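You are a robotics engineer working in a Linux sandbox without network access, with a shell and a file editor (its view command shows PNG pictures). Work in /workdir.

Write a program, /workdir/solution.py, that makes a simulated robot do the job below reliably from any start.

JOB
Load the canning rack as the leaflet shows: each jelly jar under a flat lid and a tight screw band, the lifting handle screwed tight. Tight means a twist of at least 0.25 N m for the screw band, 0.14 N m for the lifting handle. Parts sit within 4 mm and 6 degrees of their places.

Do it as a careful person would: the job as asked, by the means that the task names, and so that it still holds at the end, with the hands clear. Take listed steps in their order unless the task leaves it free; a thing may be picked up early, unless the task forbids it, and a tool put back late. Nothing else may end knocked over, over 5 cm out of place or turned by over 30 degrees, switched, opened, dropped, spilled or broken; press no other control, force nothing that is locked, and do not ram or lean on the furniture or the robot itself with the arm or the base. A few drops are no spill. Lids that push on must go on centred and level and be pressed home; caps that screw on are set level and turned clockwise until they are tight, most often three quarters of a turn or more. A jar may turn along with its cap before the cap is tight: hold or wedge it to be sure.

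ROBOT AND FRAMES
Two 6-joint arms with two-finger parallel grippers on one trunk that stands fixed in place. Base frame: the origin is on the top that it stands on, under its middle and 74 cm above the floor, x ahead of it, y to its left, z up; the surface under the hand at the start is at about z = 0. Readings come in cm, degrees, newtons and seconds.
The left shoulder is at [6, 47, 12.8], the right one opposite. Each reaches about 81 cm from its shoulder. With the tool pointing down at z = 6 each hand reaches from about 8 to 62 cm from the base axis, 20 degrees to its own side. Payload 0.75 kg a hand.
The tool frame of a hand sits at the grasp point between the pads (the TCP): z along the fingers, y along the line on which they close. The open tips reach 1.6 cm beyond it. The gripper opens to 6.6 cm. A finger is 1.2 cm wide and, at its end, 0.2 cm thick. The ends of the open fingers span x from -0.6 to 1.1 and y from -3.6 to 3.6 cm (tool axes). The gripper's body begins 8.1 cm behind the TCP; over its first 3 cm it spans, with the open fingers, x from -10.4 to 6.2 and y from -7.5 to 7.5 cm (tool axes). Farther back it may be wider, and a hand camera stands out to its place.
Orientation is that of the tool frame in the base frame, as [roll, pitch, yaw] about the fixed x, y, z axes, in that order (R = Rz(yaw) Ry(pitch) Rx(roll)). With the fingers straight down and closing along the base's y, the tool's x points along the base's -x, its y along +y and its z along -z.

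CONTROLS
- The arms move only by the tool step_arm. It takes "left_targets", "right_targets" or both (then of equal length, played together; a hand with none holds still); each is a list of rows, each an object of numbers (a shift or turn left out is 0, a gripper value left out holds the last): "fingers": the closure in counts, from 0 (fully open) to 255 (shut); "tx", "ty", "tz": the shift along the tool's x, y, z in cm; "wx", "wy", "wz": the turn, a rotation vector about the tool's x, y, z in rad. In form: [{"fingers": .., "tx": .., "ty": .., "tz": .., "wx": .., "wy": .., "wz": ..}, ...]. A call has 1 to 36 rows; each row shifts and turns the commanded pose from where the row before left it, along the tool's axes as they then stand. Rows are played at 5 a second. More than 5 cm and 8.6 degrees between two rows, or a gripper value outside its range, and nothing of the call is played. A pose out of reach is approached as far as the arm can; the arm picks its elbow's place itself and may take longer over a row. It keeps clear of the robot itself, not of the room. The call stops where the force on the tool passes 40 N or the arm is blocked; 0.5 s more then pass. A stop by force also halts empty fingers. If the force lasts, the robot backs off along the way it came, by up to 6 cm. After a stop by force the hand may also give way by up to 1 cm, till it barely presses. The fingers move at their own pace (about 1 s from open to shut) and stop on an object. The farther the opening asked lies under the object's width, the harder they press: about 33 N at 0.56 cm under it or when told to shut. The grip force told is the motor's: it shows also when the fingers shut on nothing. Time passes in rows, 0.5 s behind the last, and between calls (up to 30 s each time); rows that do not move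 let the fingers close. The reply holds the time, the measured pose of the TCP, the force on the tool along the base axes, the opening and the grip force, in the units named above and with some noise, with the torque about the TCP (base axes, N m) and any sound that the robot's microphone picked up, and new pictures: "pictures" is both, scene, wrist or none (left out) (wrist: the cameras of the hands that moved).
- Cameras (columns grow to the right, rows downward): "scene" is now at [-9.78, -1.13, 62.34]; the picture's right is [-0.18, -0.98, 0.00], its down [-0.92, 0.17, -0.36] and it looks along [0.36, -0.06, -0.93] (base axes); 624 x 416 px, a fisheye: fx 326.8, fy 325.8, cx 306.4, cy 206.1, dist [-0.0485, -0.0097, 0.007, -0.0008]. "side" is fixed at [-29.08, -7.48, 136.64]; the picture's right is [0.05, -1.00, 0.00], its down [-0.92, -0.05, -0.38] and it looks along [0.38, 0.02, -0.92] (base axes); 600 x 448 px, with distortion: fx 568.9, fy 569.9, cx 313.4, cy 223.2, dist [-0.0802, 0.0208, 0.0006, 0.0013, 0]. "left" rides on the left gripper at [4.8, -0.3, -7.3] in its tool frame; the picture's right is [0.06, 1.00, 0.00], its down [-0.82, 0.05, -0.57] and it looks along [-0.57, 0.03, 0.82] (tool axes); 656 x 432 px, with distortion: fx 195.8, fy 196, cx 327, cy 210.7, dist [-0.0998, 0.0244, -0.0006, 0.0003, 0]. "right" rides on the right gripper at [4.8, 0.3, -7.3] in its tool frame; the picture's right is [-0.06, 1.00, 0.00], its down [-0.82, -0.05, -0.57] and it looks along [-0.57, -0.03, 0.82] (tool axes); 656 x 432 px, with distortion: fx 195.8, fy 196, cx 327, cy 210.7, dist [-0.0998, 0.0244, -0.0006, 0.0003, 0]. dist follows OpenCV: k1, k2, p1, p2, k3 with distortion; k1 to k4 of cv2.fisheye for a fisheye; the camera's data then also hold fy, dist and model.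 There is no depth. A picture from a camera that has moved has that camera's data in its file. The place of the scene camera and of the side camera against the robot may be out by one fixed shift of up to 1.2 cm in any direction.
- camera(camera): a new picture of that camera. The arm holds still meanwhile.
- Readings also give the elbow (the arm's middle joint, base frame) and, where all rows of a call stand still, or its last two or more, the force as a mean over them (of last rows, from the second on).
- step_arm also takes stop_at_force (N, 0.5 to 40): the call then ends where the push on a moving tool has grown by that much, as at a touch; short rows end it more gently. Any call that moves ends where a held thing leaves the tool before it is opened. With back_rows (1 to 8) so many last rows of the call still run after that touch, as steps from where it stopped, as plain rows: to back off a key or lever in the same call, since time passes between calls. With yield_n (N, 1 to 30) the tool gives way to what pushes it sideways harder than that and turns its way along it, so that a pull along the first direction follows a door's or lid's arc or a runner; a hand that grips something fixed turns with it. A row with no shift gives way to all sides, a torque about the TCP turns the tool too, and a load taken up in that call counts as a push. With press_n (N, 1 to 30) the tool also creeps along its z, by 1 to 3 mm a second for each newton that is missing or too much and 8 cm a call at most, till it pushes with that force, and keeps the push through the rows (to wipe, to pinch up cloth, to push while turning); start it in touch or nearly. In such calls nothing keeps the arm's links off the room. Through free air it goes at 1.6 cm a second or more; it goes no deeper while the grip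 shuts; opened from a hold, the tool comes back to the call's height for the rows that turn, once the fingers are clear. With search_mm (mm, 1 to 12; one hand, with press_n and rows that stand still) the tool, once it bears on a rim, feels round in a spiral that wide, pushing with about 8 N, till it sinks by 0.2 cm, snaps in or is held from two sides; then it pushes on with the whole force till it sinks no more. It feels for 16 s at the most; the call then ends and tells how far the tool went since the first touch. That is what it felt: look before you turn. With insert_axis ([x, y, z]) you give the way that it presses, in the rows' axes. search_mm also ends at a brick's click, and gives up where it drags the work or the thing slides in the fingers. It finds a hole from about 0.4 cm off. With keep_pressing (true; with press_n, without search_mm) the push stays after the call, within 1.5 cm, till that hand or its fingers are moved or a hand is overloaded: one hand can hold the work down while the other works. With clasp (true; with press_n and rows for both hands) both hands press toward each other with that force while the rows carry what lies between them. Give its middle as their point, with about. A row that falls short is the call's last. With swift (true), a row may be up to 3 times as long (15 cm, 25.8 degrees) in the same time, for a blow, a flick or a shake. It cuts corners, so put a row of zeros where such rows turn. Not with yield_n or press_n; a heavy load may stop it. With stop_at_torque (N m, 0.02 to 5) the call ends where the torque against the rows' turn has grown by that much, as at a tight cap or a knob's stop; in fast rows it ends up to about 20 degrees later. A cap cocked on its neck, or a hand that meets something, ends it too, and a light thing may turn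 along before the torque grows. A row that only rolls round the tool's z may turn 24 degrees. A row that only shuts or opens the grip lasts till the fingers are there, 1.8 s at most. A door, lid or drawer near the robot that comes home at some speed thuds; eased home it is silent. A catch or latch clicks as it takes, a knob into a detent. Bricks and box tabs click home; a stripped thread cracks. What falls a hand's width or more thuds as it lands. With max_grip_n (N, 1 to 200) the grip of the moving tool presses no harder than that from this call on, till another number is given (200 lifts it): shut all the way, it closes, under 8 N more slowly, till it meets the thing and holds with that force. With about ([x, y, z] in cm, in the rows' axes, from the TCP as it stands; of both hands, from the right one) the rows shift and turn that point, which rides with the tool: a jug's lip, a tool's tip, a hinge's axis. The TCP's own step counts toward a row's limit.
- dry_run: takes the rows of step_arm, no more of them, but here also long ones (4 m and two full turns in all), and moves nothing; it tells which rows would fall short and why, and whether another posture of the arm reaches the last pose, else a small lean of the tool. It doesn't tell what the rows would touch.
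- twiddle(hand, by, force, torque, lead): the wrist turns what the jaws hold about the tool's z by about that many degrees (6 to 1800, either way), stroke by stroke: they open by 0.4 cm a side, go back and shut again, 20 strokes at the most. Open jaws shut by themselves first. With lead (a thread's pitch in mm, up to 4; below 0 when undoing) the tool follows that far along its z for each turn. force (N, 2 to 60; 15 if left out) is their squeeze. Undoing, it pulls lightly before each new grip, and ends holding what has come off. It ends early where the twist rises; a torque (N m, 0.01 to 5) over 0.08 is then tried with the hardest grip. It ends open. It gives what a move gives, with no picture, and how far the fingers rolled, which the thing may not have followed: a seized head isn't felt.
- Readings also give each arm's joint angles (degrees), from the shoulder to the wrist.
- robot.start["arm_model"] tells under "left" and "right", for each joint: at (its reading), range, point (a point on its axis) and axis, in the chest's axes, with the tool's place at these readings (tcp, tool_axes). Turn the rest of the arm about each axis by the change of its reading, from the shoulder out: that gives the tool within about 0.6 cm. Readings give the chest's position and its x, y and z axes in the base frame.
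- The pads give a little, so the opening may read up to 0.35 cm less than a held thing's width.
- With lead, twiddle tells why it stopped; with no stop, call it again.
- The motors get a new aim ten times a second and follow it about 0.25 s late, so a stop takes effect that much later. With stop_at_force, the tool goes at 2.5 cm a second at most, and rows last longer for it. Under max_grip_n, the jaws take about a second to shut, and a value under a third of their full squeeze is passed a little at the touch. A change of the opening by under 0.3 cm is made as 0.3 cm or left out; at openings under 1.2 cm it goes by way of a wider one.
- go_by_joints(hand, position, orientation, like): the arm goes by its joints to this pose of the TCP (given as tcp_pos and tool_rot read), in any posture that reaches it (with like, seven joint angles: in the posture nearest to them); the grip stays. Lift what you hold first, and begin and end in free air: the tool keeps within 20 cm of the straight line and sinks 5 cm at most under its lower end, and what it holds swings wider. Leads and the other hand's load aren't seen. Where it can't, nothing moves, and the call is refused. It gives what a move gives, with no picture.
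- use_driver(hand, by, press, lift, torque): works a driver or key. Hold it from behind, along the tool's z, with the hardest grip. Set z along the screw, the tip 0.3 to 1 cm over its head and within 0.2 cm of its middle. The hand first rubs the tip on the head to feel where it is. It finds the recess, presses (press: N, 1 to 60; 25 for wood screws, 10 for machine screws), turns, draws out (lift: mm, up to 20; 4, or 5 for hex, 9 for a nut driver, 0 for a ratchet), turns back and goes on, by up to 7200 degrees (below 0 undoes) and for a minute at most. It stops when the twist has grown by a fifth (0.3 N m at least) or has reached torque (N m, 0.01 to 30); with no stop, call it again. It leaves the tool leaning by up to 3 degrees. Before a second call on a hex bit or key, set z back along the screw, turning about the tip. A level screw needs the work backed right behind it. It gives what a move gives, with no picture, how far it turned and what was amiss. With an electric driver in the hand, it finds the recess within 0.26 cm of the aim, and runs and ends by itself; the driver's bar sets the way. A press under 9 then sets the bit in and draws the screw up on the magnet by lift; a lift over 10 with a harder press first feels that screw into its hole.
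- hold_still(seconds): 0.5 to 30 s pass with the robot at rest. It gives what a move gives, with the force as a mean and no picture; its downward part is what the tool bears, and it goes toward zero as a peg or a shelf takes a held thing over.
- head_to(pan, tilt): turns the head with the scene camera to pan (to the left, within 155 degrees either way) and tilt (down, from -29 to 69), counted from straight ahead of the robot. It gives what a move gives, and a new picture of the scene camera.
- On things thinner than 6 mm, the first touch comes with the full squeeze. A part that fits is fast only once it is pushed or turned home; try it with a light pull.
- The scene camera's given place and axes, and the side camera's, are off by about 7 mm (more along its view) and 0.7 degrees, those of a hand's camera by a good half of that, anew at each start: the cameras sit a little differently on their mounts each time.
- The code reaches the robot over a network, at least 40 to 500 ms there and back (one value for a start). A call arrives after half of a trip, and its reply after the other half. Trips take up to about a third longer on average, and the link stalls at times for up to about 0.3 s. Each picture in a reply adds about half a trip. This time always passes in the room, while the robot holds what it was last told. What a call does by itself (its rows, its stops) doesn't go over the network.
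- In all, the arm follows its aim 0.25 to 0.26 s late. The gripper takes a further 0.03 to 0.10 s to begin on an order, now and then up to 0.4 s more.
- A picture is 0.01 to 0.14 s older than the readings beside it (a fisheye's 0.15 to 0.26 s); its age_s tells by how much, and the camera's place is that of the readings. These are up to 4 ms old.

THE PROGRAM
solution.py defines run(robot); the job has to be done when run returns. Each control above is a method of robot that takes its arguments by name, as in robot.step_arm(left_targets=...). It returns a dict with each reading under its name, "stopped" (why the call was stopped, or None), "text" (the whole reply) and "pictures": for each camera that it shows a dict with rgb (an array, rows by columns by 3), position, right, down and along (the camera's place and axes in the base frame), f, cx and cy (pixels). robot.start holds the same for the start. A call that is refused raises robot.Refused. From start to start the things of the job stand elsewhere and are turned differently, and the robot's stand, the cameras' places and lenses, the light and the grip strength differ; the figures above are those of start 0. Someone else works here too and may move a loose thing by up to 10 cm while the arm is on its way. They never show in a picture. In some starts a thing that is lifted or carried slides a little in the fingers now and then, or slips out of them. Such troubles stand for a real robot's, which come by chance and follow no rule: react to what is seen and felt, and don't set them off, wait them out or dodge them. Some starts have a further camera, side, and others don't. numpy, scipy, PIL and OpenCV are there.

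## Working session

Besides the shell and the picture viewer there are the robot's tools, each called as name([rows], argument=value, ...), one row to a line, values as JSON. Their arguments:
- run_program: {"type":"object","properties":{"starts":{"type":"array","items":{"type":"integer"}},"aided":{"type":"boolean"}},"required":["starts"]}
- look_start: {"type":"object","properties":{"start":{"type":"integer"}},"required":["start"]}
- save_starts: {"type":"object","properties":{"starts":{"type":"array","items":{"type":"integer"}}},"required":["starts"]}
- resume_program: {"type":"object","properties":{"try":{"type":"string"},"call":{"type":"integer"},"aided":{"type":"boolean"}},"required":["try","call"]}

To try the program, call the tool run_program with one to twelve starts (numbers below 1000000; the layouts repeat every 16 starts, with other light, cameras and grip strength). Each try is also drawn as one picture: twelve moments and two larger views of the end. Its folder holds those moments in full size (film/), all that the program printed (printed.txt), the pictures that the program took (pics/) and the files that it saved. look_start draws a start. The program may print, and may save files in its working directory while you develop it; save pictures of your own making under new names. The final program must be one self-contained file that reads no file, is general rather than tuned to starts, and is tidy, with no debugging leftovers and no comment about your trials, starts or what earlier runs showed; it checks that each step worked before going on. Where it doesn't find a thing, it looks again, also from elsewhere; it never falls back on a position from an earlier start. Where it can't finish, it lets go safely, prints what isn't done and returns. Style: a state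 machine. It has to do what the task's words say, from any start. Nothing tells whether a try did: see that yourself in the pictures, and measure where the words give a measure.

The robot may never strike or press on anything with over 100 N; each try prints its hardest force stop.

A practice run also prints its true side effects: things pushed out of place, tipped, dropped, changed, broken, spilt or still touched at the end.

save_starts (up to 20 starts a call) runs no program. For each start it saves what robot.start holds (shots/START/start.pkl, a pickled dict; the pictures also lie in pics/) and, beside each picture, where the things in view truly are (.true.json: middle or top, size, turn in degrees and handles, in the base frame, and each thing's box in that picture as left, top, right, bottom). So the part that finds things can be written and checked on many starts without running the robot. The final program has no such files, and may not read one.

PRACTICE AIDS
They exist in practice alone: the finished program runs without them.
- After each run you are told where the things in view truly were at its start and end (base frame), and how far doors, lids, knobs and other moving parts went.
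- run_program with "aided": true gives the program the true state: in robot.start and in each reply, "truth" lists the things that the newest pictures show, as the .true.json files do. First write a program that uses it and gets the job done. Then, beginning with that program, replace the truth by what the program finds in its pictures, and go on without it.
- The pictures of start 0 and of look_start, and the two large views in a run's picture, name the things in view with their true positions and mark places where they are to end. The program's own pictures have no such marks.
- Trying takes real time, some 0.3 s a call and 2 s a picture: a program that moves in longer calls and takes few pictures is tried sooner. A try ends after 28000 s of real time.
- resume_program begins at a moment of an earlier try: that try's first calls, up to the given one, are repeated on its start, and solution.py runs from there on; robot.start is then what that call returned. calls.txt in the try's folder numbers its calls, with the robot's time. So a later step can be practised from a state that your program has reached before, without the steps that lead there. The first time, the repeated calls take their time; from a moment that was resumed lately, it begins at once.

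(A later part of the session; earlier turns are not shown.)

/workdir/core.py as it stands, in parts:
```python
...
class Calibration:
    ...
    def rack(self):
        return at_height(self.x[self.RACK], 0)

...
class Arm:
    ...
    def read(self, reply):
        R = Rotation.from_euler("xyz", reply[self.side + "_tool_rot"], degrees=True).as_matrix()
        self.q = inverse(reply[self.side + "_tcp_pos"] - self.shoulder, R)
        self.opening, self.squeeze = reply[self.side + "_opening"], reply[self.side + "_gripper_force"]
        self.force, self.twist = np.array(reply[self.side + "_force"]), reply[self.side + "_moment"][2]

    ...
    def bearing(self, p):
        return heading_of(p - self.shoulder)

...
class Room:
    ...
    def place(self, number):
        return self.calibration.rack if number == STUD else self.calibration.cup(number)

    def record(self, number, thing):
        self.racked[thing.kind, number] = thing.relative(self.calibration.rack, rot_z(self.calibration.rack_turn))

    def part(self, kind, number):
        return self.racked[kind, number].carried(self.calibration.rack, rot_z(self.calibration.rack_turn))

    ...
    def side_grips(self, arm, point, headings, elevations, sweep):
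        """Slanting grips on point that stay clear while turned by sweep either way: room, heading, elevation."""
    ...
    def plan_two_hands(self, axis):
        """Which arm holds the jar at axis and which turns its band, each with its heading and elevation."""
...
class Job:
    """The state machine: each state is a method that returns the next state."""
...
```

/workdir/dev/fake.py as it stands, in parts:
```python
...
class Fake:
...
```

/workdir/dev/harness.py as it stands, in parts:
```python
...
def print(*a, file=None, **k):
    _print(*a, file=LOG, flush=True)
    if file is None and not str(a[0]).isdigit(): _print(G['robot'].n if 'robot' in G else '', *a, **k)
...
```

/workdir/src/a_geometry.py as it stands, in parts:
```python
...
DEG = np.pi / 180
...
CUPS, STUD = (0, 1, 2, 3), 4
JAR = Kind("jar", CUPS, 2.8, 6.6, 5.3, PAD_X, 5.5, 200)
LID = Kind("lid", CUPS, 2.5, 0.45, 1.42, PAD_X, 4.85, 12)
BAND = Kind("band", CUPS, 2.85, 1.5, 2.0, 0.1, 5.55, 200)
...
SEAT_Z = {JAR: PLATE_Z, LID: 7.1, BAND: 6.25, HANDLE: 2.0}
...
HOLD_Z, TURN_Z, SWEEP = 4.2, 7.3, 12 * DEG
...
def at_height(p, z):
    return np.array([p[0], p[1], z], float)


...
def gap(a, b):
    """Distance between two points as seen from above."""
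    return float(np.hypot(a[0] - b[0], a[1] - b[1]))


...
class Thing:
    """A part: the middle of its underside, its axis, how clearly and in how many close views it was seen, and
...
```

```bash
cd /workdir; cat src/d_arm.py; cat dev/fake.py
```

```text
# ---------------------------------------------------------------- one arm

class Trouble(Exception):
    """A step did not work out; it may be tried again."""


class Arm:
    """Moves one hand to true poses, making up for the play of its joints."""

    def __init__(self, robot, side, calibration):
        start = robot.start
        self.robot, self.side = robot, side
        self.sign = 1 if side == "left" else -1
        self.shoulder = np.array(start["chest position"]) + start["arm_model"][side]["point"][1]
        self.read(start)
        self.aim = self.q.copy()
        self.play, self.bias, self.sag = JOINT_PLAY.copy(), np.zeros(6), np.zeros(6)
        self.goal, self.load, self.width = self.q, None, 0.0
        view = View(start["pictures"][side])
        p, R = forward(self.q)
        self.model = ArmModel(calibration, int(side == "right"), self.shoulder,
                              R.T @ (view.p - self.shoulder - p), R.T @ view.R)

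    def read(self, reply):
        R = Rotation.from_euler("xyz", reply[self.side + "_tool_rot"], degrees=True).as_matrix()
        self.q = inverse(reply[self.side + "_tcp_pos"] - self.shoulder, R)
        self.opening, self.squeeze = reply[self.side + "_opening"], reply[self.side + "_gripper_force"]
        self.force, self.twist = np.array(reply[self.side + "_force"]), reply[self.side + "_moment"][2]

    @property
    def p(self):
        return self.model.tool(self.q)[0]

    @property
    def R(self):
        return self.model.tool(self.q)[1]

    @property
    def heading(self):
        return heading_of(-self.R[:, 0])

    def bearing(self, p):
        return heading_of(p - self.shoulder)

    def polar(self, bearing, radius, z):
        return at_height(self.shoulder + radius * towards(bearing), z)

    def reaches(self, p, R):
        q = self.model.joints(p, R)
        return bool(np.all(q > JOINT_LOW) and np.all(q < JOINT_HIGH))

    def eased(self, p, R):
        """The orientation R, leant outwards as far as it takes to reach p."""
        across = towards(self.bearing(p) - np.pi / 2)
        for angle in np.arange(0, 30) * DEG:
            leant = from_vector(across * angle) @ R
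            if self.model.joints(p, leant)[2] > JOINT_LOW[2]:
                return leant
        return R

    def send(self, rows, **options):
        try:
            reply = self.robot.step_arm(**{self.side + "_targets": rows}, **options)
        except self.robot.Refused as refusal:
            raise Trouble(f"the {self.side} arm refused a move: {refusal}")
        self.read(reply)
        if reply["stopped"] or any("out of reach" in key for key in reply):
            self.aim = self.q.copy()
            raise Trouble(f"the {self.side} hand was stopped: {reply['stopped'] or 'out of reach'}")
        return reply

    def command(self, aims, rest=0, **options):
        """Plays joint aims, in as many rows as the limits ask for."""
        steps = [self.aim]
        for aim in aims:
            (p0, R0), (p1, R1) = forward(steps[-1]), forward(aim)
            turn = max(angle_between(R0, R1), abs(aim[5] - steps[-1][5]))
            most = 23 * DEG if np.array_equal(aim[:5], steps[-1][:5]) else 8.2 * DEG
            parts = np.ceil(max(np.linalg.norm(p1 - p0) / 4.5, turn / most, 1))
            steps.extend(np.linspace(steps[-1], aim, int(parts) + 1)[1:])
        steps += steps[-1:] * rest
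        for first in range(0, len(steps) - 1, 36):
            poses = [forward(step) for step in steps[first:first + 37]]
            rows = [np.r_[R0.T @ (p1 - p0), to_vector(R0.T @ R1)] for (p0, R0), (p1, R1) in zip(poses, poses[1:])]
            rows = [dict(zip(("tx", "ty", "tz", "wx", "wy", "wz"), row.round(6).tolist())) for row in rows]
            reply = self.send(rows, **options)
            self.aim = steps[first + len(rows)]
        return reply

    def follow(self, path, rest=0, free=True):
        """Follows joint angles, each aim leading its joint by the play; in free air it learns that play."""
        before, q, aim, way, aims = self.q, self.q, self.aim, np.zeros(6), []
        for target in np.clip(path, JOINT_LOW[5] - 2 * DEG, JOINT_HIGH + 2 * DEG):
            moves = np.abs(target - q) > 0.05 * DEG
            way = np.where(moves, np.sign(target - q), way)
            q = np.where(moves, target, q)
            aim = np.where(moves, q + self.bias + way * self.play, aim)
            aims.append(aim)
        self.goal = q
        reply = self.command(aims, rest)
        if free:
            stuck = (self.q - before) / (q - before + 1e-9) < 0.3
            short = 0.7 * (q - self.q) * np.abs(way) + 0.15 * JOINT_PLAY * way * stuck
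            play = np.clip(self.play + short * way / 2, 0.6 * JOINT_PLAY, 2 * JOINT_PLAY)
            self.bias, self.play = self.bias + short - way * (play - self.play), play
            self.sag = self.sag + 0.15 * (self.bias - self.sag) * np.abs(way)
        return reply

    def line(self, p, R, step, start=None):
        """Joint angles along a straight line of the tool."""
        p0, R0 = self.model.tool(self.q if start is None else start)
        turn = to_vector(R @ R0.T)
        count = int(np.ceil(max(np.linalg.norm(p - p0) / step, np.linalg.norm(turn) / (5 * DEG), 1)))
        return [self.model.joints(p0 + t * (p - p0), from_vector(t * turn) @ R0)
                for t in np.arange(1, count + 1) / count]

    def arc(self, p, R, start=None):
        """Joint angles along a curve round the shoulder, the wrist turning evenly."""
        q0, q1 = self.q if start is None else start, self.model.joints(p, R)
        p0, R0 = self.model.tool(q0)
        ends = np.array([[self.bearing(end), gap(end, self.shoulder), end[2]] for end in (p0, p)])
        swing, roll = ends[1, 0] - ends[0, 0], q1[5] - q0[5]
        rest = to_vector((rot_z(swing) @ R0 @ rot_z(roll)).T @ R)
        turn = max(abs(swing - roll), abs(roll) / 1.5) + np.linalg.norm(rest)
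        count = int(np.ceil(max(np.linalg.norm(p - p0) / 3.0, turn / (7.5 * DEG), 1)))
        path = []
        for t in np.arange(1, count + 1) / count:
            on_way = self.polar(*(ends[0] + t * (ends[1] - ends[0])))
            turned = rot_z(t * swing) @ R0 @ rot_z(t * roll) @ from_vector(t * rest)
            path.append(self.model.joints(on_way, self.eased(on_way, turned)))
        return path

    def swing(self, p, R, start=None):
        """Joint angles of a way on which all joints turn evenly."""
        q0, q1 = self.q if start is None else start, self.model.joints(p, R)
        return list(np.linspace(q0, q1, int(np.max(np.abs(q1 - q0)) / (4 * DEG)) + 2)[1:])

    def move(self, p, R, step=1.5):
        self.follow(self.line(p, R, step))

    def trimmed(self, p, R, slack):
        """Joint angles for a pose; large joints within slack stay, and the wrist makes up for them."""
        q = self.model.joints(p, R)
        q[:3] = np.where(np.abs(q - self.q)[:3] < np.array(slack) * DEG, self.q[:3], q[:3])
        tcp, axes = self.model.tool(q)
        wrist = tcp - HAND * axes[:, 2]
        along = unit(p - wrist)
        return self.model.joints(wrist + HAND * along, turn_onto(R[:, 2], along) @ R)

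    def settle(self, p, R, across=0.07, along=0.25):
        """Corrects the pose till the tool is within these distances of it, across and along the fingers."""
        for _ in range(8):
            miss = R.T @ (p - self.p)
            if np.hypot(*miss[:2]) < across and abs(miss[2]) < along and angle_between(R, self.R) < 1.2 * DEG:
                return
            self.follow([self.trimmed(p, R, (0.25, along, 0.25))], rest=1)
        if np.linalg.norm(p - self.p) > 0.8:
            raise Trouble(f"the {self.side} hand does not get to {np.round(p, 1)}")

    def creep(self, p, R, way, step):
        """Goes along way to p a short step at a time, till it meets something; tells how much is left."""
        free, stalls, left = (self.aim, self.bias, self.play, self.sag), 0, (p - self.p) @ way
        while left > 0.12 and stalls < (3 if -self.force @ way < 20 else 2):
            asked = left / np.ceil(left / step)
            self.follow([self.trimmed(p - (left - asked) * way, R, (0.2, 0, 0.12))], rest=1)
            left, gain = (p - self.p) @ way, left - (p - self.p) @ way
            free, stalls = ((self.aim, self.bias, self.play, self.sag), 0) if gain > 0.4 * asked else (free, stalls + 1)
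        aim, self.bias, self.play, self.sag = free
        if left > 0.12:
            self.command([aim])
        return left

    def screw(self, axis, roll, force):
        """Rolls the wrist to an angle over an upright axis, pressing down by the springs of shoulder and elbow."""
        q = self.model.joints(at_height(axis, self.p[2]), facing(self.heading))
        levers = gap(axis, self.shoulder) - np.array([0, UPPER_ARM * np.sin(q[1] + UPPER_BEND)])
        aim = (q + self.bias)[:5]
        aim[1:3] += force * levers / JOINT_SPRING + [self.play[1], 0]
        self.command([np.r_[aim, self.aim[5]], np.r_[aim, roll]], rest=1)

    def roll_to(self, angle):
        self.command([np.r_[self.aim[:5], angle]], rest=1)

    def relax(self, elbow=np.inf):
        """Aims each joint at the middle of its play, so that it neither pushes nor drifts; the elbow's aim changes
        by no more than the given angle."""
        aim = self.q + (self.bias + 2 * self.sag) / 3
        aim[2] = np.clip(aim[2], self.aim[2] - elbow, self.aim[2] + elbow)
        self.command([aim])

    def set_fingers(self, opening, **options):
        counts = float(np.clip(255 * (1 - opening / FULL_OPENING), 0, 255))
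        self.send([{"fingers": counts}, {"fingers": counts}], **options)

    def close_on(self, kind, width):
        self.relax(elbow=0.25 * DEG)
        self.set_fingers(0, max_grip_n=kind.squeeze)
        self.width = width
        if abs(self.opening - width) > 0.35:
            raise Trouble(f"the fingers did not get the {kind.name}")

    def release(self, opening=FULL_OPENING):
        self.relax()
        self.load = None
        self.set_fingers(opening, max_grip_n=200)

    def still_holds(self):
        return abs(self.opening - self.width) < min(0.45, 0.75 * self.width)

    def look(self):
        """A picture of the hand camera in its true pose, the fingers marked as blind."""
        reply = self.send([{"tz": 0.0}], pictures="wrist")
        view = View(reply["pictures"].get(self.side) or self.robot.camera(camera=self.side)["pictures"][self.side])
        view.p, view.R = self.model.camera(self.q)
        p, R = self.model.mount()
        for solid in finger_solids(self.opening):
            corners = np.clip(view.pixels((solid - p) @ R), -3000, 3000).astype(np.int32)
            cv2.fillConvexPoly(view.blind, cv2.convexHull(corners), 1.0)
        return view

    def check_rack(self, view):
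        """Learns from the holes of the rack in a fresh view; tells whether they were seen."""
        calibration = self.model.calibration
        sighting = sight_rack(view, calibration.rack, calibration.rack_turn)
        good = sighting is not None and self.model.add_rack(self.q, sighting)
        view.p, view.R = self.model.camera(self.q)
        return good
# kinematic stand-in: python3 dev/fake.py seed0 seed1 [move_p] [slip_p] [-v]
import sys, pickle, time, traceback, io, contextlib
exec(open('/workdir/core.py').read())
np.set_printoptions(precision=2, suppress=True, linewidth=200)
NAMES = {'homemade jelly jar': JAR, 'flat lid': LID, 'screw band': BAND, 'lifting handle': HANDLE}
LOW, HIGH = np.array([-175, -104, 2, -175, -105, -175]) * DEG, np.array([175, 70, 178, 175, 126, 175]) * DEG
class FA:
    pass
Thing.upright = property(lambda t: lean(t.axis) < 40 * DEG)
ROD_WIDTH = 0.9
def lying(t): return abs(t.axis[2]) < 0.7
def relayout(T, rng, far):
    """the same things elsewhere: the whole shifted, then each loose thing drawn anew near its place"""
    import copy
    S = np.array([[6, 47], [6, -47]]); reach = lambda p: np.linalg.norm(S - p, axis=1).min()
    def discs(t):
        c = np.array(t['centre'][:2]); u = towards(t['yaw'] * DEG)[:2]; n = np.array([-u[1], u[0]]); n *= np.sign(n[0])
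        if t['name'] == 'leaflet': return [(c + u * k - 8 * n, 2) for k in range(-21, 22, 2)]
        if t['name'] == 'lid board': return [(c + u * k, 3.2) for k in range(-13, 14, 2)]
        if t['name'] == 'lifting handle': return [(c + u * k, 1.5) for k in range(-5, 6)]
        return [(c, 10.1 if t['name'] == 'canning rack' else 2.8)]
    T = copy.deepcopy(T)
    for t in T * 2:
        if t['name'] in ('leaflet', 'lid board', 'flat lid'): continue
        rack = t['name'] == 'canning rack'; old = dict(t)
        for _ in range(200):
            d = rng.uniform(-7, 7, 2) + [4 * (far and rack), 0]
            t['centre'] = [old['centre'][0] + d[0], old['centre'][1] + d[1], old['centre'][2]]; t['yaw'] = old['yaw'] + rng.uniform(-1, 1) * (12 if rack else 180)
            c = np.array(t['centre'][:2]); others = [x for o in T if o is not t for x in discs(o)] + [(np.zeros(2), 5.6)] + [(p, 10.2) for p in S]
            free = min(np.linalg.norm(a - b) - r - q for a, r in discs(t) for b, q in others)
            if free > (1.0 if rack else 2.5) and c[0] > (24 if rack else -1) and abs(c[1]) < (13 if rack else 60) and (reach(c) < 53 or far and rack) and c[0] < 46: break
        else: t.update(old)
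    return T
class Fake:
    class Refused(Exception): pass
    def __init__(s, seed, move_p, slip_p):
        s.rng = np.random.default_rng(seed); n = seed % 16; s.move_p, s.slip_p = move_p, slip_p
        s.start = pickle.load(open(f'/workdir/shots/{n}/start.pkl', 'rb')); s.T = pickle.load(open(f'/workdir/shots/{n}/truth.pkl', 'rb'))
        if seed >= 1000: s.T = relayout(s.T, s.rng, seed >= 2000)
        s.things, s.scenery, s.notes, s.calls, s.rows = [], [], [], 0, 0
        for t in s.T:
            c = np.array(t['centre']); a = t['yaw'] * DEG; u = towards(a); nn = towards(a + np.pi / 2)
            if t['name'] in NAMES:
                k = NAMES[t['name']]; s.things.append(Thing(k, c - u * k.height / 2, u) if t['tilt'] > 45 else Thing(k, at_height(c, t['foot_top_z'][0]))); s.things[-1].turned = 0
            if t['name'] == 'canning rack': s.rack, s.turn = at_height(c, 0), wrap(a, np.pi / 2)
            if t['name'] == 'leaflet':
                nn *= np.sign(nn[0]); s.scenery += [(*(c + u * k + nn * (-9.65 + d))[:2], 1.8, h) for k in np.arange(-21, 22, 2) for d, h in LEAFLET_SLOPE]
            if t['name'] == 'lid board': s.scenery += [(*(c + u * k)[:2], 3.1, 0.7) for k in np.arange(-13, 14, 2)]
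        s.arms = {}
        for side in ('left', 'right'):
            a = s.arms[side] = FA(); a.side = side; a.shoulder = np.array(s.start['chest position']) + s.start['arm_model'][side]['point'][1]
            a.p = np.array(s.start[side + '_tcp_pos']) - a.shoulder; a.R = Rotation.from_euler('xyz', s.start[side + '_tool_rot'], degrees=True).as_matrix()
            a.q = inverse(a.p, a.R); a.opening, a.held, a.twist = 6.6, None, 0
        s.cups = [s.rack + rot_z(s.turn + k * np.pi / 2) @ [CUP_OFFSET, CUP_OFFSET, 0] for k in range(4)]
    def note(s, *a):
        m = ' '.join(map(str, a)); print('   FAKE', s.calls, m); s.notes.append(m)
    def pose(s, a): p, R = forward(a.q); return p + a.shoulder, R
    def racked(s, t): return gap(t.p, s.rack) < 9
    def support(s, t):
        if not s.racked(t) or not t.upright: return 0.0
        z = TOUCH_Z[t.kind]; return z + (SEAT_Z[t.kind] - z) * min(t.turned / s.need(t), 1)
    def need(s, t): return (450 if t.kind is BAND else 1440) * DEG
    def columns(s, skip=()):
        c = Room.MAST + [(*x[:2], x[2] - 1.2, x[3]) for x in s.scenery] + [(*s.rack[:2], PLATE_R, PLATE_Z)] + [(*c[:2], 3.4, CUP_Z) for c in s.cups] + [(*a.shoulder[:2], *z) for a in s.arms.values() for z in ((10, 2), (7.5, 20))]
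        for t in s.things:
            if t not in skip and (t.upright or t.kind is not HANDLE): c = c + columns_of(t)
            elif t not in skip: c = c + [(*(t.p + t.axis * k)[:2], r, t.p[2] + r) for k, r in [(0.3, 1.4), (10.2, 1.5)] + [(k, .45) for k in range(1, 10)]]
        return np.array(c)
    def collide(s, a):
        p, R = s.pose(a); shape = p + hand_shape(round(a.opening, 1)) @ R.T
        near = [t for t in s.things if gap(t.middle, p) < 2.5 or t is a.held]
        d = distance_to(shape, s.columns(near))
        if d < -0.15 or shape[:, 2].min() < -0.25: s.hits.append(('hand', a.side, round(min(d, shape[:, 2].min()), 2), p.round(1)))
        if a.held and not s.racked(a.held):
            d = distance_to(outline_of(a.held), s.columns([a.held]))
            if d < -0.15: s.hits.append(('load', a.side, round(d, 2), p.round(1)))
        b = [b for b in s.arms.values() if b is not a][0]; pb, Rb = s.pose(b)
        if gap(p, pb) < 35 and cKDTree(pb + hand_shape(round(b.opening, 1)) @ Rb.T).query(shape)[0].min() < 0.3: s.hits.append(('arms', p.round(1)))
    def fingers(s, a, counts):
        want = 6.6 * (1 - counts / 255); p, R = s.pose(a)
        if want > a.opening:
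            a.opening = want; a.stud = None
            if a.held: s.drop(a)
            return
        a.opening = want
        for t in s.things:
            l = t.relative(p, R); pad = np.array([PAD_X, 0, PAD_Z]); k = (pad - l.p) @ l.axis; off = l.p + k * l.axis - pad
            if abs(l.axis[1]) < 0.5 and -0.6 < k < t.kind.height + 0.6 and abs(off[0]) < 0.9 and abs(off[1]) < 0.7 and abs(off[2]) < 0.9:
                w = ROD_WIDTH if t.kind is HANDLE and 1 < k < 9 else t.kind.width
                if t.kind is LID and any(o.kind is BAND and gap(o.p, t.p) < 1 for o in s.things): continue
                if w > a.opening: a.opening, a.held, a.rel = w, t, Thing(t.kind, l.p - [0, off[1] * (not s.racked(t)), 0], l.axis)
            elif abs(l.axis[1]) > 0.8 and t.kind in (LID, BAND) and np.linalg.norm(l.middle - pad) < t.kind.radius and t.kind.height > a.opening:
                a.opening, a.held, a.rel = t.kind.height, t, posed_at(t.kind, l.middle * [1, 0, 1], l.axis)
        if not a.held and gap(p + R @ [PAD_X, 0, PAD_Z], s.rack) < 0.5 and p[2] < 4.6: a.opening, a.stud = 0.8, s.rack - at_height(p, 0)
        if a.held: a.slip = s.rng.integers(2, 14) if s.rng.random() < s.slip_p and not s.racked(a.held) else -1
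    def drop(s, a):
        t, a.held = a.held, None; fall = outline_of(t)[:, 2].min() - s.support(t); m = t.middle; k = t.kind
        axis = t.axis
        if fall > 2.5:
            r = s.rng.random(); side = towards(s.rng.uniform(0, 6.3))
            axis = side if k is HANDLE or (k is JAR and r < 0.6) or (k is BAND and r < 0.1) else -UP if r < 0.5 and k is not JAR else UP
        elif lean(axis) < (70 if k in (LID, BAND) else 12) * DEG: axis = UP
        elif k in (LID, BAND) or axis[2] < -0.95: axis = -UP
        else: axis = unit(axis * [1, 1, 0])
        n = posed_at(k, at_height(m, k.radius if abs(axis[2]) < 0.5 else k.height / 2), axis); t.axis, t.p = n.axis, n.p
        if t.upright: t.p = at_height(t.p, s.support(t))
        if fall > 0.7: s.note('dropped', k.name, 'by %.1f' % fall, 'axis', axis)
    def disturb(s):
        loose = [t for t in s.things if not s.racked(t) and all(a.held is not t for a in s.arms.values())]
        if not loose: return
        t = loose[s.rng.integers(len(loose))] if s.rng.random() < 0.5 or JOB.thing is None else min(loose, key=lambda t: gap(t.middle, JOB.thing.middle))
        for _ in range(30):
            n = Thing(t.kind, at_height(t.p + towards(s.rng.uniform(0, 6.3)) * s.rng.uniform(4, 10), 0 if t.upright else t.p[2]), t.axis); o = outline_of(n)
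            if distance_to(o, s.columns([t])) > 0.5 and distance_to(o * [1, 1, 0], s.columns([t])) > 0.7 and o[:, 0].min() > -6 and np.abs(o[:, 1]).max() < 64 and min(gap(n.middle, a.shoulder) for a in s.arms.values()) < 56 and all(np.linalg.norm(s.pose(a)[0] - x.middle) > 10 for a in s.arms.values() for x in (n, t)):
                print('   FAKE moved', t.kind.name, t.p, n.p); t.p = n.p; return
    def step_arm(s, left_targets=None, right_targets=None, pictures=None, max_grip_n=None):
        a = s.arms['left' if left_targets else 'right']; rows = left_targets or right_targets; s.calls += 1; s.rows += len(rows); s.hits = []; extra = {}
        assert len(rows) <= 36
        if len(rows) > 8 and s.rng.random() < s.move_p: s.disturb()
        for r in rows:
            if 'fingers' in r:
                if r is rows[0]: s.fingers(a, r['fingers'])
                continue
            t, w = np.array([r.get(k, 0) for k in ('tx', 'ty', 'tz')]), np.array([r.get(k, 0) for k in ('wx', 'wy', 'wz')])
            if np.linalg.norm(t) > 5 or np.linalg.norm(w) > (24 if np.abs(w[:2]).max() < 1e-5 and np.abs(t).max() < 1e-4 else 8.6) * DEG: raise s.Refused(f'row too long {t} {w}')
            a.p, a.R = a.p + a.R @ t, a.R @ from_vector(w); aim = inverse(a.p, a.R)
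            if np.any(aim < LOW) or np.any(aim > HIGH) or np.abs(aim - a.q).max() > 60 * DEG:
                s.note('OUT OF REACH', a.side, aim / DEG, a.q / DEG); extra[a.side + ' hand out of reach'] = 1; a.p, a.R = forward(a.q); break
            R0 = s.pose(a)[1]; a.q = np.clip(a.q, aim - JOINT_PLAY, aim + JOINT_PLAY); p, R = s.pose(a); h = a.held
            if h:
                both = all(b.held for b in s.arms.values()); spin = -to_vector(R @ R0.T)[2]
                seated = s.racked(h) and h.kind in (BAND, HANDLE) and h.p[2] < TOUCH_Z[h.kind] + 0.1
                if seated:
                    limit = s.need(h) + (30 * DEG if both or h.kind is HANDLE else -10 * DEG); h.turned = max(h.turned, min(h.turned + spin, limit))
                    a.twist = 0.05 + max(h.turned - s.need(h), 0) / DEG * 0.05
                    for b in s.arms.values(): b.twist = b.twist if b is a else -0.7 * a.twist * both
                n = a.rel.carried(p, R); low = s.support(h) - n.p[2] if s.racked(n) else -outline_of(n)[:, 2].min()
                if low > 0: a.q = inverse(p + low * UP - a.shoulder, R); n.p[2] += low
                if both or (seated and low > -0.3): h.p[2] = s.support(h)
                else: h.p, h.axis = n.p, n.axis
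                a.slip -= 1
                if a.slip == 0 and not s.racked(h) and distance_to(outline_of(h) * [1, 1, 0], s.columns([h])) > 0.5: s.drop(a); a.opening = 0
            else: a.twist = 0
            if getattr(a, 'stud', None) is not None: d = at_height(p, 0) + a.stud - s.rack; s.rack = s.rack + d; s.cups = [c + d for c in s.cups]
            s.collide(a)
        if s.hits: s.note('HIT', JOB.state.__name__, len(s.hits), min(s.hits, key=lambda h: h[2] if len(h) > 2 else -9))
        return dict(s.reply([a.side] if pictures else []), **extra)
    def reply(s, cams):
        out = dict(stopped=None, pictures={c: s.start['pictures'][c] for c in cams})
        for side, a in s.arms.items():
            p, R = s.pose(a); out.update({side + '_tcp_pos': p, side + '_tool_rot': Rotation.from_matrix(R).as_euler('xyz', degrees=True), side + '_opening': a.opening, side + '_moment': [0, 0, a.twist], side + '_force': [0, 0, 0], side + '_gripper_force': 30})
        return out
    def head_to(s, pan, tilt):
        r = s.reply([]); s.calls += 1; R = rot_z(pan * DEG) @ rot_y((90 + tilt) * DEG) @ rot_z(-np.pi / 2)
        r['pictures']['scene'] = dict(s.start['pictures']['scene'], right=R[:, 0], down=R[:, 1], along=R[:, 2]); return r
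def find_rack(view): return W.rack + np.r_[W.rng.normal(0, 0.7, 2), 0]
def find_scenery(view, rack): return W.scenery
def copy_of(t, noise=0.0, **k):
    n = Thing(t.kind, t.p + np.r_[W.rng.normal(0, noise, 2), 0], t.axis); n.score = 0.9; vars(n).update(k); return n
def free(t): return all(a.held is not t for a in W.arms.values())
def guess_of(t, noise):
    if t.kind is HANDLE or t.upright: return copy_of(t, noise)
    return copy_of(Thing(t.kind, at_height(t.middle, 0)), noise, score=0.18 if t.kind is JAR else 0.3 if lying(t) else 0.9)
def find_things(view, centre, half):
    return [guess_of(t, 0.7 if view.fisheye else 0.1) for t in W.things if np.all(np.abs(t.middle[:2] - centre[:2]) < half) and view.sees(view.project([t.middle]))[0] and free(t)]
def measure(view, thing, spread=1.0, free_height=False):
    T = [t for t in W.things if t.kind is thing.kind and gap(t.middle, thing.middle) < spread * 1.2 and view.sees(view.project(outline_of(t))).mean() > 0.4 and (abs(t.axis @ thing.axis) > 0.9)]
    if not T: return None
    t = T[0] if T[0].axis @ thing.axis > 0 else T[0].flipped()
    return copy_of(t, 0.04, looks=1)
def shifted(view, thing, spread, free_height=False):
    T = [t for t in W.things if t.kind is thing.kind and gap(t.middle, thing.middle) < 1]
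    return copy_of(T[0], 0.04, looks=1) if T else copy_of(thing, score=0.1)
def find_anyhow(views, kind, centre, leniency):
    return [copy_of(t, 0.05, looks=len(views)) for t in W.things if t.kind is kind and free(t) and np.abs(t.middle - centre)[:2].max() < 7]
def locate(view, thing): return measure(view, thing, spread=2)
def measure_held(view, load, p, R):
    T = [t for t in W.things if t.kind is load.kind and np.linalg.norm(t.middle - load.carried(p, R).middle) < 2]
    return Thing(load.kind, T[0].relative(p, R).p * [1, 0, 1], unit(T[0].relative(p, R).axis * [1, 0, 1])) if T else load
def check_rack(arm, view): arm.model.calibration.x[38:] = [*W.rack[:2], W.turn]; return True
Arm.check_rack = check_rack; ArmModel.add_fingers = lambda *a: True
_clearest = Job.clearest
def clearest(job, arm, ways, p, R):
    try: return _clearest(job, arm, ways, p, R)
    except Trouble:
        if '-v' in sys.argv:
            print('   WAYS from', arm.p, arm.R[:, 2], arm.q / DEG, 'to', arm.model.tool(ways[0][-1])[0], 'here %.2f' % job.room_along(arm, [arm.q]), 'load', arm.load and (arm.load.p, arm.load.axis))
            for w in ways: print('      ', np.array([job.room_along(arm, [q]) for q in w])[:26])
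        raise
Job.clearest = clearest
def attempt(seed, move_p, slip_p, verbose):
    global W, JOB
    W = Fake(seed, move_p, slip_p); JOB = Job(W); out = io.StringIO(); count = Counter(); t0 = time.process_time(); slow = 0
    with contextlib.redirect_stdout(sys.stdout if verbose else out):
        try:
            while JOB.state:
                name = JOB.state.__name__; count[name] += 1; t1 = time.process_time()
                if name not in ('choose', 'deliver'): print(W.calls, name, JOB.arm and JOB.arm.side, JOB.thing and (JOB.thing.kind.name, JOB.thing.p), JOB.number)
                JOB.step()
        except Exception: W.notes.append(traceback.format_exc()); print(W.notes[-1])
    ok = all(W.racked(t) and t.upright and abs(t.p[2] - SEAT_Z[t.kind]) < 0.1 and min(gap(t.p, c) for c in W.cups + [W.rack]) < 0.4 for t in W.things)
    msgs = [l for l in out.getvalue().split('\n') if l and not l[0].isdigit() and not l.startswith(('   FAKE', 'The rack'))]
    print(seed, 'L%d' % (seed % 16), 'OK' if ok else 'FAILED', 'calls', W.calls, 'rows', W.rows, 'cpu %.0f' % (time.process_time() - t0), {k: count[k] for k in ('relay', 'survey', 'search', 'recover', 'examine', 'fetch_anyhow', 'draw_rack')}, W.rack[:2], flush=True)
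    for m, c in Counter(W.notes + msgs).most_common(6): print('      ', c, m[-400:])
if __name__ == '__main__':
    a = [x for x in sys.argv[1:] if x != '-v'] + [0, 0]
    for seed in range(int(a[0]), int(a[1])): attempt(seed, float(a[2]), float(a[3]), '-v' in sys.argv)
```

```bash
cd /workdir; sed -n 290,360p src/f_job.py; sed -n 1,140p src/a_geometry.py; cat /tmp/t5.py
```

```text
        kind, number = self.unchecked
        holder = next((arm for arm in self.arms if arm.load is not None), None)
        seen = self.see_part(self.take_over(holder or self.nearest(self.room.place(number))), kind, number)
        self.unchecked, self.number = None, number
        if seen is None:
            self.tight.pop((kind, number), None)
            self.thing = self.room.racked.pop((kind, number), None)
            if self.thing is not None:
                raise Trouble(f"the {kind.name} is not in its place")
        elif kind is LID and gap(seen.p, self.room.part(JAR, number).p) > 0.33:
            del self.room.racked[kind, number]
            seen.astray = True
            self.room.update([seen], [])
        elif seen.p[2] > SEAT_Z[kind] + 0.25:
            self.tight.pop((kind, number), None)
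        return self.choose

    # ------------------------------------------------------------ states: what to do next

    def choose(self):
        """Picks the next step in the leaflet's order."""
        if self.unchecked:
            return self.inspect
        if self.room.plan_shift() is not None and not any(arm.load for arm in self.arms):
            return self.draw_rack
        for arm in self.arms:
            if arm.load is not None:
                self.take_over(arm)
                return self.deliver
        for kind in LEAFLET_ORDER:
            slack = [number for number in self.slack(kind) if (kind, number) in self.room.racked]
            for number in slack:
                self.thing, self.number = self.room.part(kind, number), number
                if kind is HANDLE or (self.thing.p[2] > SEAT_Z[BAND] + 0.17 and self.rounds[number] < 2):
                    return self.take_hold
            if self.room.empty(kind):
                return self.assign(kind)
            if slack:
                self.number = slack[self.troubles % len(slack)]
                return self.tighten_band
        return self.finish

    def slack(self, kind):
        """The places where a part of this kind is yet to be screwed tight."""
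        return [number for number in kind.places if kind in SCREWED and (kind, number) not in self.tight]

    def setters(self, kind, number):
        """The arms that can set a part on a place of the rack."""
        target = Thing(kind, at_height(self.room.place(number), TOUCH_Z[kind]))
        able = [arm for arm in self.arms if self.room.can_grip(arm, target)]
        return able or [self.nearest(target.p)]

    def assign(self, kind):
        """Pairs a loose part with an empty place, so that few parts have to change hands."""
        things, empty = self.room.loose(kind), self.room.empty(kind)
        if not things:
            raise Trouble(f"no {kind.name} is to be seen")
        things = [thing for thing in things if thing.astray] or things
        takers = [[arm for arm in self.arms if self.room.can_grip(arm, thing, spare=0)] for thing in things]
        setters = [self.setters(kind, number) for number in empty]
        cost = np.array([[gap(thing.p, self.calibration.rack) + (0 if set(take) & set(put) else 100 if take else 1000)
                          for put in setters] for thing, take in zip(things, takers)])
        pairs = zip(*linear_sum_assignment(cost))
        row, column = min(pairs, key=lambda pair: cost[pair] - 150 * (len(takers[pair[0]]) == 2))
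        self.thing, self.number = things[row], empty[column]
        able = takers[row] or [arm for arm in self.arms if self.room.plan_grip(arm, self.thing)]
        if self.thing.looks < 2 and (self.thing.astray or not able or kind in self.room.upset):
            return self.examine
        if self.thing.astray or not able:
            return self.fetch_anyhow
        place = self.room.place(self.number)
"""Loads a canning rack: four jars, four flat lids, four screw bands, then the lifting handle.

Lengths are in cm, angles in radians unless marked with DEG. The holes of the rack serve as a
calibration target, so that each arm learns where its hand truly is; every grasp and every
placement is then aimed with the hand camera.
"""
from collections import Counter, namedtuple
from functools import cached_property, lru_cache
from itertools import chain, islice, product

import cv2
import numpy as np
from scipy import ndimage
from scipy.optimize import least_squares, linear_sum_assignment
from scipy.spatial import cKDTree
from scipy.spatial.transform import Rotation

DEG = np.pi / 180
UP = np.array([0.0, 0.0, 1.0])
CIRCLE = np.array([[np.cos(a), np.sin(a), 0.0] for a in np.arange(12) * np.pi / 6])

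# The arms
UPPER_ARM, UPPER_BEND, FOREARM, HAND = np.hypot(30, 6), np.arctan2(6, 30), 30.0, 19.98
JOINT_LOW = np.array([-165, -95, 41, -160, 15, -170]) * DEG
JOINT_HIGH = np.array([165, 66, 172, 160, 121, 170]) * DEG
JOINT_PLAY = np.array([0.14, 0.90, 0.50, 0.18, 0.32, 0.10]) * DEG
JOINT_SPRING = 260 / DEG  # of shoulder and elbow, in N cm for each radian
FULL_OPENING, TIP, PAD_X, PAD_Z = 6.6, 1.6, 0.27, 1.1

# The rack
HOLE_PITCH, PLATE_R, PLATE_Z = 1.2, 10.1, 0.7
CUP_OFFSET, CUP_R, CUP_Z = 4.6, 3.24, 2.85
STUD_Z = 3.4
CUP_REACH, STUD_REACH = 54.5, 52.5  # how far from a shoulder an upright hand works with ease

# The parts: their places in the rack, their size, where the TCP stands over their underside and off
# their axis, and the width and force of the grip
Kind = namedtuple("Kind", "name places radius height grip offset width squeeze")
CUPS, STUD = (0, 1, 2, 3), 4
JAR = Kind("jar", CUPS, 2.8, 6.6, 5.3, PAD_X, 5.5, 200)
LID = Kind("lid", CUPS, 2.5, 0.45, 1.42, PAD_X, 4.85, 12)
BAND = Kind("band", CUPS, 2.85, 1.5, 2.0, 0.1, 5.55, 200)
HANDLE = Kind("handle", (STUD,), 1.5, 11.3, 10.6, 0.1, 2.85, 200)
RACK = Kind("rack", (), PLATE_R, STUD_Z, 4.0, PAD_X, 0.8, 15)
LEAFLET_ORDER, SCREWED, BELOW = (JAR, LID, BAND, HANDLE), (BAND, HANDLE), {LID: JAR, BAND: LID}
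KNOB_Z, JELLY_Z = 10.15, 6.3
BOARD_Z, LID_RESTS = 0.7, (0.0, 1.5)  # a lid rests on the table or on a peg of the board

# Grips across a part that lies anyhow: height, width, and the least and most degrees between its axis and the hand
ANY_GRIPS = {JAR: ((4.0, 5.5, 0, 180), (2.2, 5.5, 120, 180)), LID: ((0.22, 4.85, 0, 180),), BAND: ((0.75, 5.55, 0, 180),),
             HANDLE: ((6.8, 0.9, 52, 124), (3.5, 0.9, 52, 124), (KNOB_Z, 2.85, 0, 25))}
TOPPLING = (30, 45, 58, 66)  # tilts in degrees from which a lid or a band comes to lie the right way up

# The edges that the parts show: of cylinders (radius, from, to), and arcs (radius, height, near side 1 or far side -1)
PROFILES = {JAR: ([], [(2.1, 6.6, 1), (2.17, 6.0, -1)]),
            LID: ([], [(2.5, 0.3, 0)]),
            BAND: ([(2.79, 0.0, 1.45)], [(2.0, 1.5, 0)]),
            HANDLE: ([(1.48, 0.2, 0.7), (0.5, 0.7, 9.1), (1.43, 9.15, 10.98)], [])}

TIPPED_JAR = ([(2.47, 0.35, 4.6), (2.08, 4.6, 6.1)], [])

# Rings (radius, height) on which the parts show their colours
COLOURED = {JAR: ((1.6, 1.5), (1.6, 3.5), (1.4, 5.5)), LID: ((0.7, 0.25), (1.5, 0.25), (2.2, 0.25)),
            BAND: ((2.2, 1.3), (2.6, 1.3)), HANDLE: ((0.8, 9.6), (0.8, 10.6))}
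LEAST_COLOUR = {JAR: 0.55, LID: 0.88, BAND: 0.4, HANDLE: 0.45}
LEAST_GUESS = {JAR: 0.25, LID: 0.55, BAND: 0.45, HANDLE: 0.3}
LEAST_EDGES = {JAR: 0.7, LID: 0.76, BAND: 0.72, HANDLE: 0.63}
LEAST_IN_RACK = {JAR: 0.85, LID: 0.6, BAND: 0.85, HANDLE: 0.7}

# The part of the table that is searched, and how the leaflet leans: how far behind its foot, how high
TABLE_LOW, TABLE_HIGH, WALL_Y = (-9, -68), (66, 68), 69
LEAFLET_SLOPE = ((1.5, 6), (3.5, 12), (5.5, 18), (7.5, 27))

# Heights of the parts' undersides in the rack: where they first touch, and where they end
TOUCH_Z = {JAR: PLATE_Z, LID: 7.1, BAND: 6.85, HANDLE: 2.5}
SEAT_Z = {JAR: PLATE_Z, LID: 7.1, BAND: 6.25, HANDLE: 2.0}

# Tightening a band: heights of the two grips, half the turning hand's sweep, which spans one of the band's sixteen
# facets, and the twists to reach (N m)
HOLD_Z, TURN_Z, SWEEP = 4.2, 7.3, 12 * DEG
HOLDER_TWIST, TURNER_TWIST, HANDLE_TWIST = 0.38, 0.55, 0.27
LIGHT_PRESS, FIRM_PRESS, FULL_SQUEEZE = 5.0, 9.0, 33.0
MAX_SWEEPS, MAX_HANDLE_STEPS = 20, 170
PATIENCE = 140  # states that may pass without progress

# Looks at the rack for calibration: how far short of it and aside, how high, turn and pitch in degrees
CALIBRATION_POSES = ((5, 0, 16, 0, 15), (2, -3, 13, 50, 15), (2, 3, 13, -50, 15), (12, 0, 12, 0, -15),
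                     (0, 0, 17, 150, 0), (0, 0, 17, -150, 0), (8, 0, 20, 0, 20))


def rot_y(a):
    c, s = np.cos(a), np.sin(a)
    return np.array([[c, 0, s], [0, 1, 0], [-s, 0, c]])


def rot_z(a):
    c, s = np.cos(a), np.sin(a)
    return np.array([[c, -s, 0], [s, c, 0], [0, 0, 1]])


def from_vector(v):
    return cv2.Rodrigues(np.asarray(v, float))[0]


def to_vector(R):
    return Rotation.from_matrix(R).as_rotvec()


def unit(v):
    return v / np.linalg.norm(v, axis=-1, keepdims=True)


def wrap(a, period=2 * np.pi):
    return (a + period / 2) % period - period / 2


def at_height(p, z):
    return np.array([p[0], p[1], z], float)


def towards(heading):
    return np.array([np.cos(heading), np.sin(heading), 0.0])


def heading_of(direction):
    return float(np.arctan2(direction[1], direction[0]))


def gap(a, b):
    """Distance between two points as seen from above."""
    return float(np.hypot(a[0] - b[0], a[1] - b[1]))


def lean(axis):
    """Angle between a direction and the vertical."""
    return float(np.arccos(np.clip(axis[2], -1, 1)))


def angle_between(R0, R1):
    return float(np.linalg.norm(to_vector(R0.T @ R1)))
exec(open('/workdir/dev/st.py').read())
import glob, re
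res=[]
for d in sorted(glob.glob('/workdir/runs/024_*')+glob.glob('/workdir/runs/025_*')):
    ns=[int(l.split()[0]) for l in open(d+'/verbose.txt') if re.match(r'\d+ t=\d+ tighten_band',l)]
    if not ns: continue
    job=load(d.split('/')[-1],ns[0]); room=job.room; s=''
    for number in CUPS:
        axis=room.part(BAND,number).p; out=[]
        for sw in (8,12):
            SWEEP=sw*DEG
            plan=room.plan_two_hands(axis)
            if plan is None: out.append('  NONE        '); continue
            (holder,*hold),(turner,h,e)=plan
            low,high=at_height(axis,HOLD_Z),at_height(axis,TURN_Z)
            hr=room.side_grips(holder,low,[hold[0]],[hold[1]],0)[0][0]; tr=room.side_grips(turner,high,[h],[e],SWEEP)[0][0]
            tree=cKDTree(np.concatenate([arm_shape(turner,*side_pose(high,h+x,e),5.8) for x in (-SWEEP,SWEEP)]))
            b=tree.query(arm_shape(holder,*side_pose(low,*hold),5.8))[0].min()
            out.append('%.1f %.1f %.1f e%d'%(hr,tr,b,round(e/DEG)))
        s+=' | '+' > '.join(out)
    print(d[-3:],room.calibration.rack[:2].round(0),s,flush=True)
```

```bash
cd /workdir; cat > /tmp/t6.py <<'E'
import sys
sys.argv=['x']
src=open('/workdir/dev/fake.py').read().replace("if __name__ == '__main__':","if False:")
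exec(src)
def make(seed,rack,turn):
    global W,JOB
    W=Fake(seed,0,0); JOB=Job(W); JOB.calibration.x[38:]=[*rack,turn]
    room=JOB.room; room.scenery=[]
    for n in CUPS:
        for k in (JAR,LID,BAND): room.record(n,Thing(k,at_height(room.place(n),SEAT_Z[k])))
    return room
E
cat > /tmp/t7.py <<'E'
exec(open('/tmp/t6.py').read())
for n in range(16):
    w=Fake(n,0,0); print(n,w.rack[:2],round(w.turn/DEG), [round(gap(w.rack,a.shoulder),1) for a in w.arms.values()], round(max(gap(c,a.shoulder) for a in w.arms.values() for c in w.cups),1))
E
python3 /tmp/t7.py
```

```text
0 [28.8  0. ] 0 [52.2, 52.2] 58.4
1 [35.1 10.6] 3 [46.6, 64.5] 70.8
2 [31.6 -8.4] -1 [61.0, 46.3] 67.2
3 [30.6  1.9] 12 [51.4, 54.7] 61.2
4 [ 34.2 -10.3] 0 [63.9, 46.3] 70.0
5 [26.2 10.5] 5 [41.7, 60.9] 67.1
6 [31.4  8.5] 0 [46.1, 61.0] 67.2
7 [28.8  0. ] 0 [52.2, 52.2] 58.4
8 [28.8 10. ] 0 [43.5, 61.4] 67.4
9 [27.4 10.6] 3 [42.2, 61.4] 67.5
10 [31.9 11.1] -1 [44.3, 63.6] 69.7
11 [28.4 -5.4] 0 [57.0, 47.3] 63.1
12 [25.9 -8.9] -3 [59.3, 43.0] 65.4
13 [29.4 -5.5] 7 [57.5, 47.6] 63.3
14 [30.3  0.5] 2 [52.5, 53.4] 59.6
15 [28.8  5. ] 0 [47.8, 56.8] 62.9
```

```bash
cd /workdir; cat > /tmp/t8.py <<'E'
exec(open('/tmp/t6.py').read())
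import time
for sw in (12,8):
  SWEEP=sw*DEG
  print('sweep',sw)
  for y in (0,5,10,13,16):
    s=''
    for x in (32,34,36,38,40,42):
        room=make(1,(x,y),0); c=''
        for n in CUPS:
            plan=room.plan_two_hands(room.part(BAND,n).p)
            c+='-' if plan is None else plan[0][0].side[0]
        s+='  %s(%d,%4.1f)'%(c,x,max(gap(room.place(n),a.shoulder) for n in CUPS for a in room.arms))
    print('%2d'%y,s,flush=True)
E
time python3 /tmp/t8.py
```

```text
sweep 12
 0   llrr(32,60.0)  llrr(34,61.0)  llrr(36,62.1)  llrr(38,63.3)  llrr(40,64.5)  llrr(42,65.7)
 5   llrr(32,64.4)  llrr(34,65.3)  llrr(36,66.4)  llrr(38,67.4)  llrr(40,68.5)  llrr(42,69.7)
10   llrr(32,68.8)  llrr(34,69.7)  llrr(36,70.7)  llrr(38,71.7)  -lrr(40,72.7)  -lrr(42,73.8)
13   llrr(32,71.5)  -lrr(34,72.4)  -lrr(36,73.3)  -lrr(38,74.3)  -lrr(40,75.3)  -lrr(42,76.3)
16   -lrr(32,74.2)  -lrr(34,75.1)  --rr(36,76.0)  --rr(38,76.9)  --rr(40,77.9)  --rr(42,78.9)
sweep 8
 0   llrr(32,60.0)  llrr(34,61.0)  llrr(36,62.1)  llrr(38,63.3)  llrr(40,64.5)  llrr(42,65.7)
 5   llrr(32,64.4)  llrr(34,65.3)  llrr(36,66.4)  llrr(38,67.4)  llrr(40,68.5)  llrr(42,69.7)
10   llrr(32,68.8)  llrr(34,69.7)  llrr(36,70.7)  llrr(38,71.7)  -lrr(40,72.7)  -lrr(42,73.8)
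13   llrr(32,71.5)  -lrr(34,72.4)  -lrr(36,73.3)  -lrr(38,74.3)  -lrr(40,75.3)  -lrr(42,76.3)
16   -lrr(32,74.2)  -lrr(34,75.1)  -lrr(36,76.0)  --rr(38,76.9)  --rr(40,77.9)  --rr(42,78.9)
real	2m44.441s
user	2m43.548s
sys	0m0.089s
```

```bash
cd /workdir; cat > /tmp/t9.py <<'E'
exec(open('/tmp/t6.py').read())
for x,y in ((36,10),(40,10),(36,13),(40,13),(36,16)):
    room=make(1,(x,y),0); arm=room.arms[1]; axis=room.part(BAND,0).p; high=at_height(axis,TURN_Z)
    print(x,y,round(gap(axis,arm.shoulder),1))
    for e in (25,30,35,40,45,50):
        g=room.side_grips(arm,high,arm.bearing(axis)+np.arange(-70,71,10)*DEG,[e*DEG],SWEEP)
        print('   ',e,[(round(r,1),round((h-arm.bearing(axis))/DEG)) for r,h,_ in g])
E
time python3 /tmp/t9.py
```

```text
36 10 70.7
    25 []
    30 []
    35 []
    40 []
    45 [(0.7, -10), (0.7, 0), (0.7, 10)]
    50 []
40 10 72.7
    25 []
    30 []
    35 []
    40 []
    45 []
    50 []
36 13 73.3
    25 []
    30 []
    35 []
    40 []
    45 []
    50 []
40 13 75.3
    25 []
    30 []
    35 []
    40 []
    45 []
    50 []
36 16 76.0
    25 []
    30 []
    35 []
    40 []
    45 []
    50 []
real	0m0.635s
user	0m0.705s
sys	0m0.079s
```

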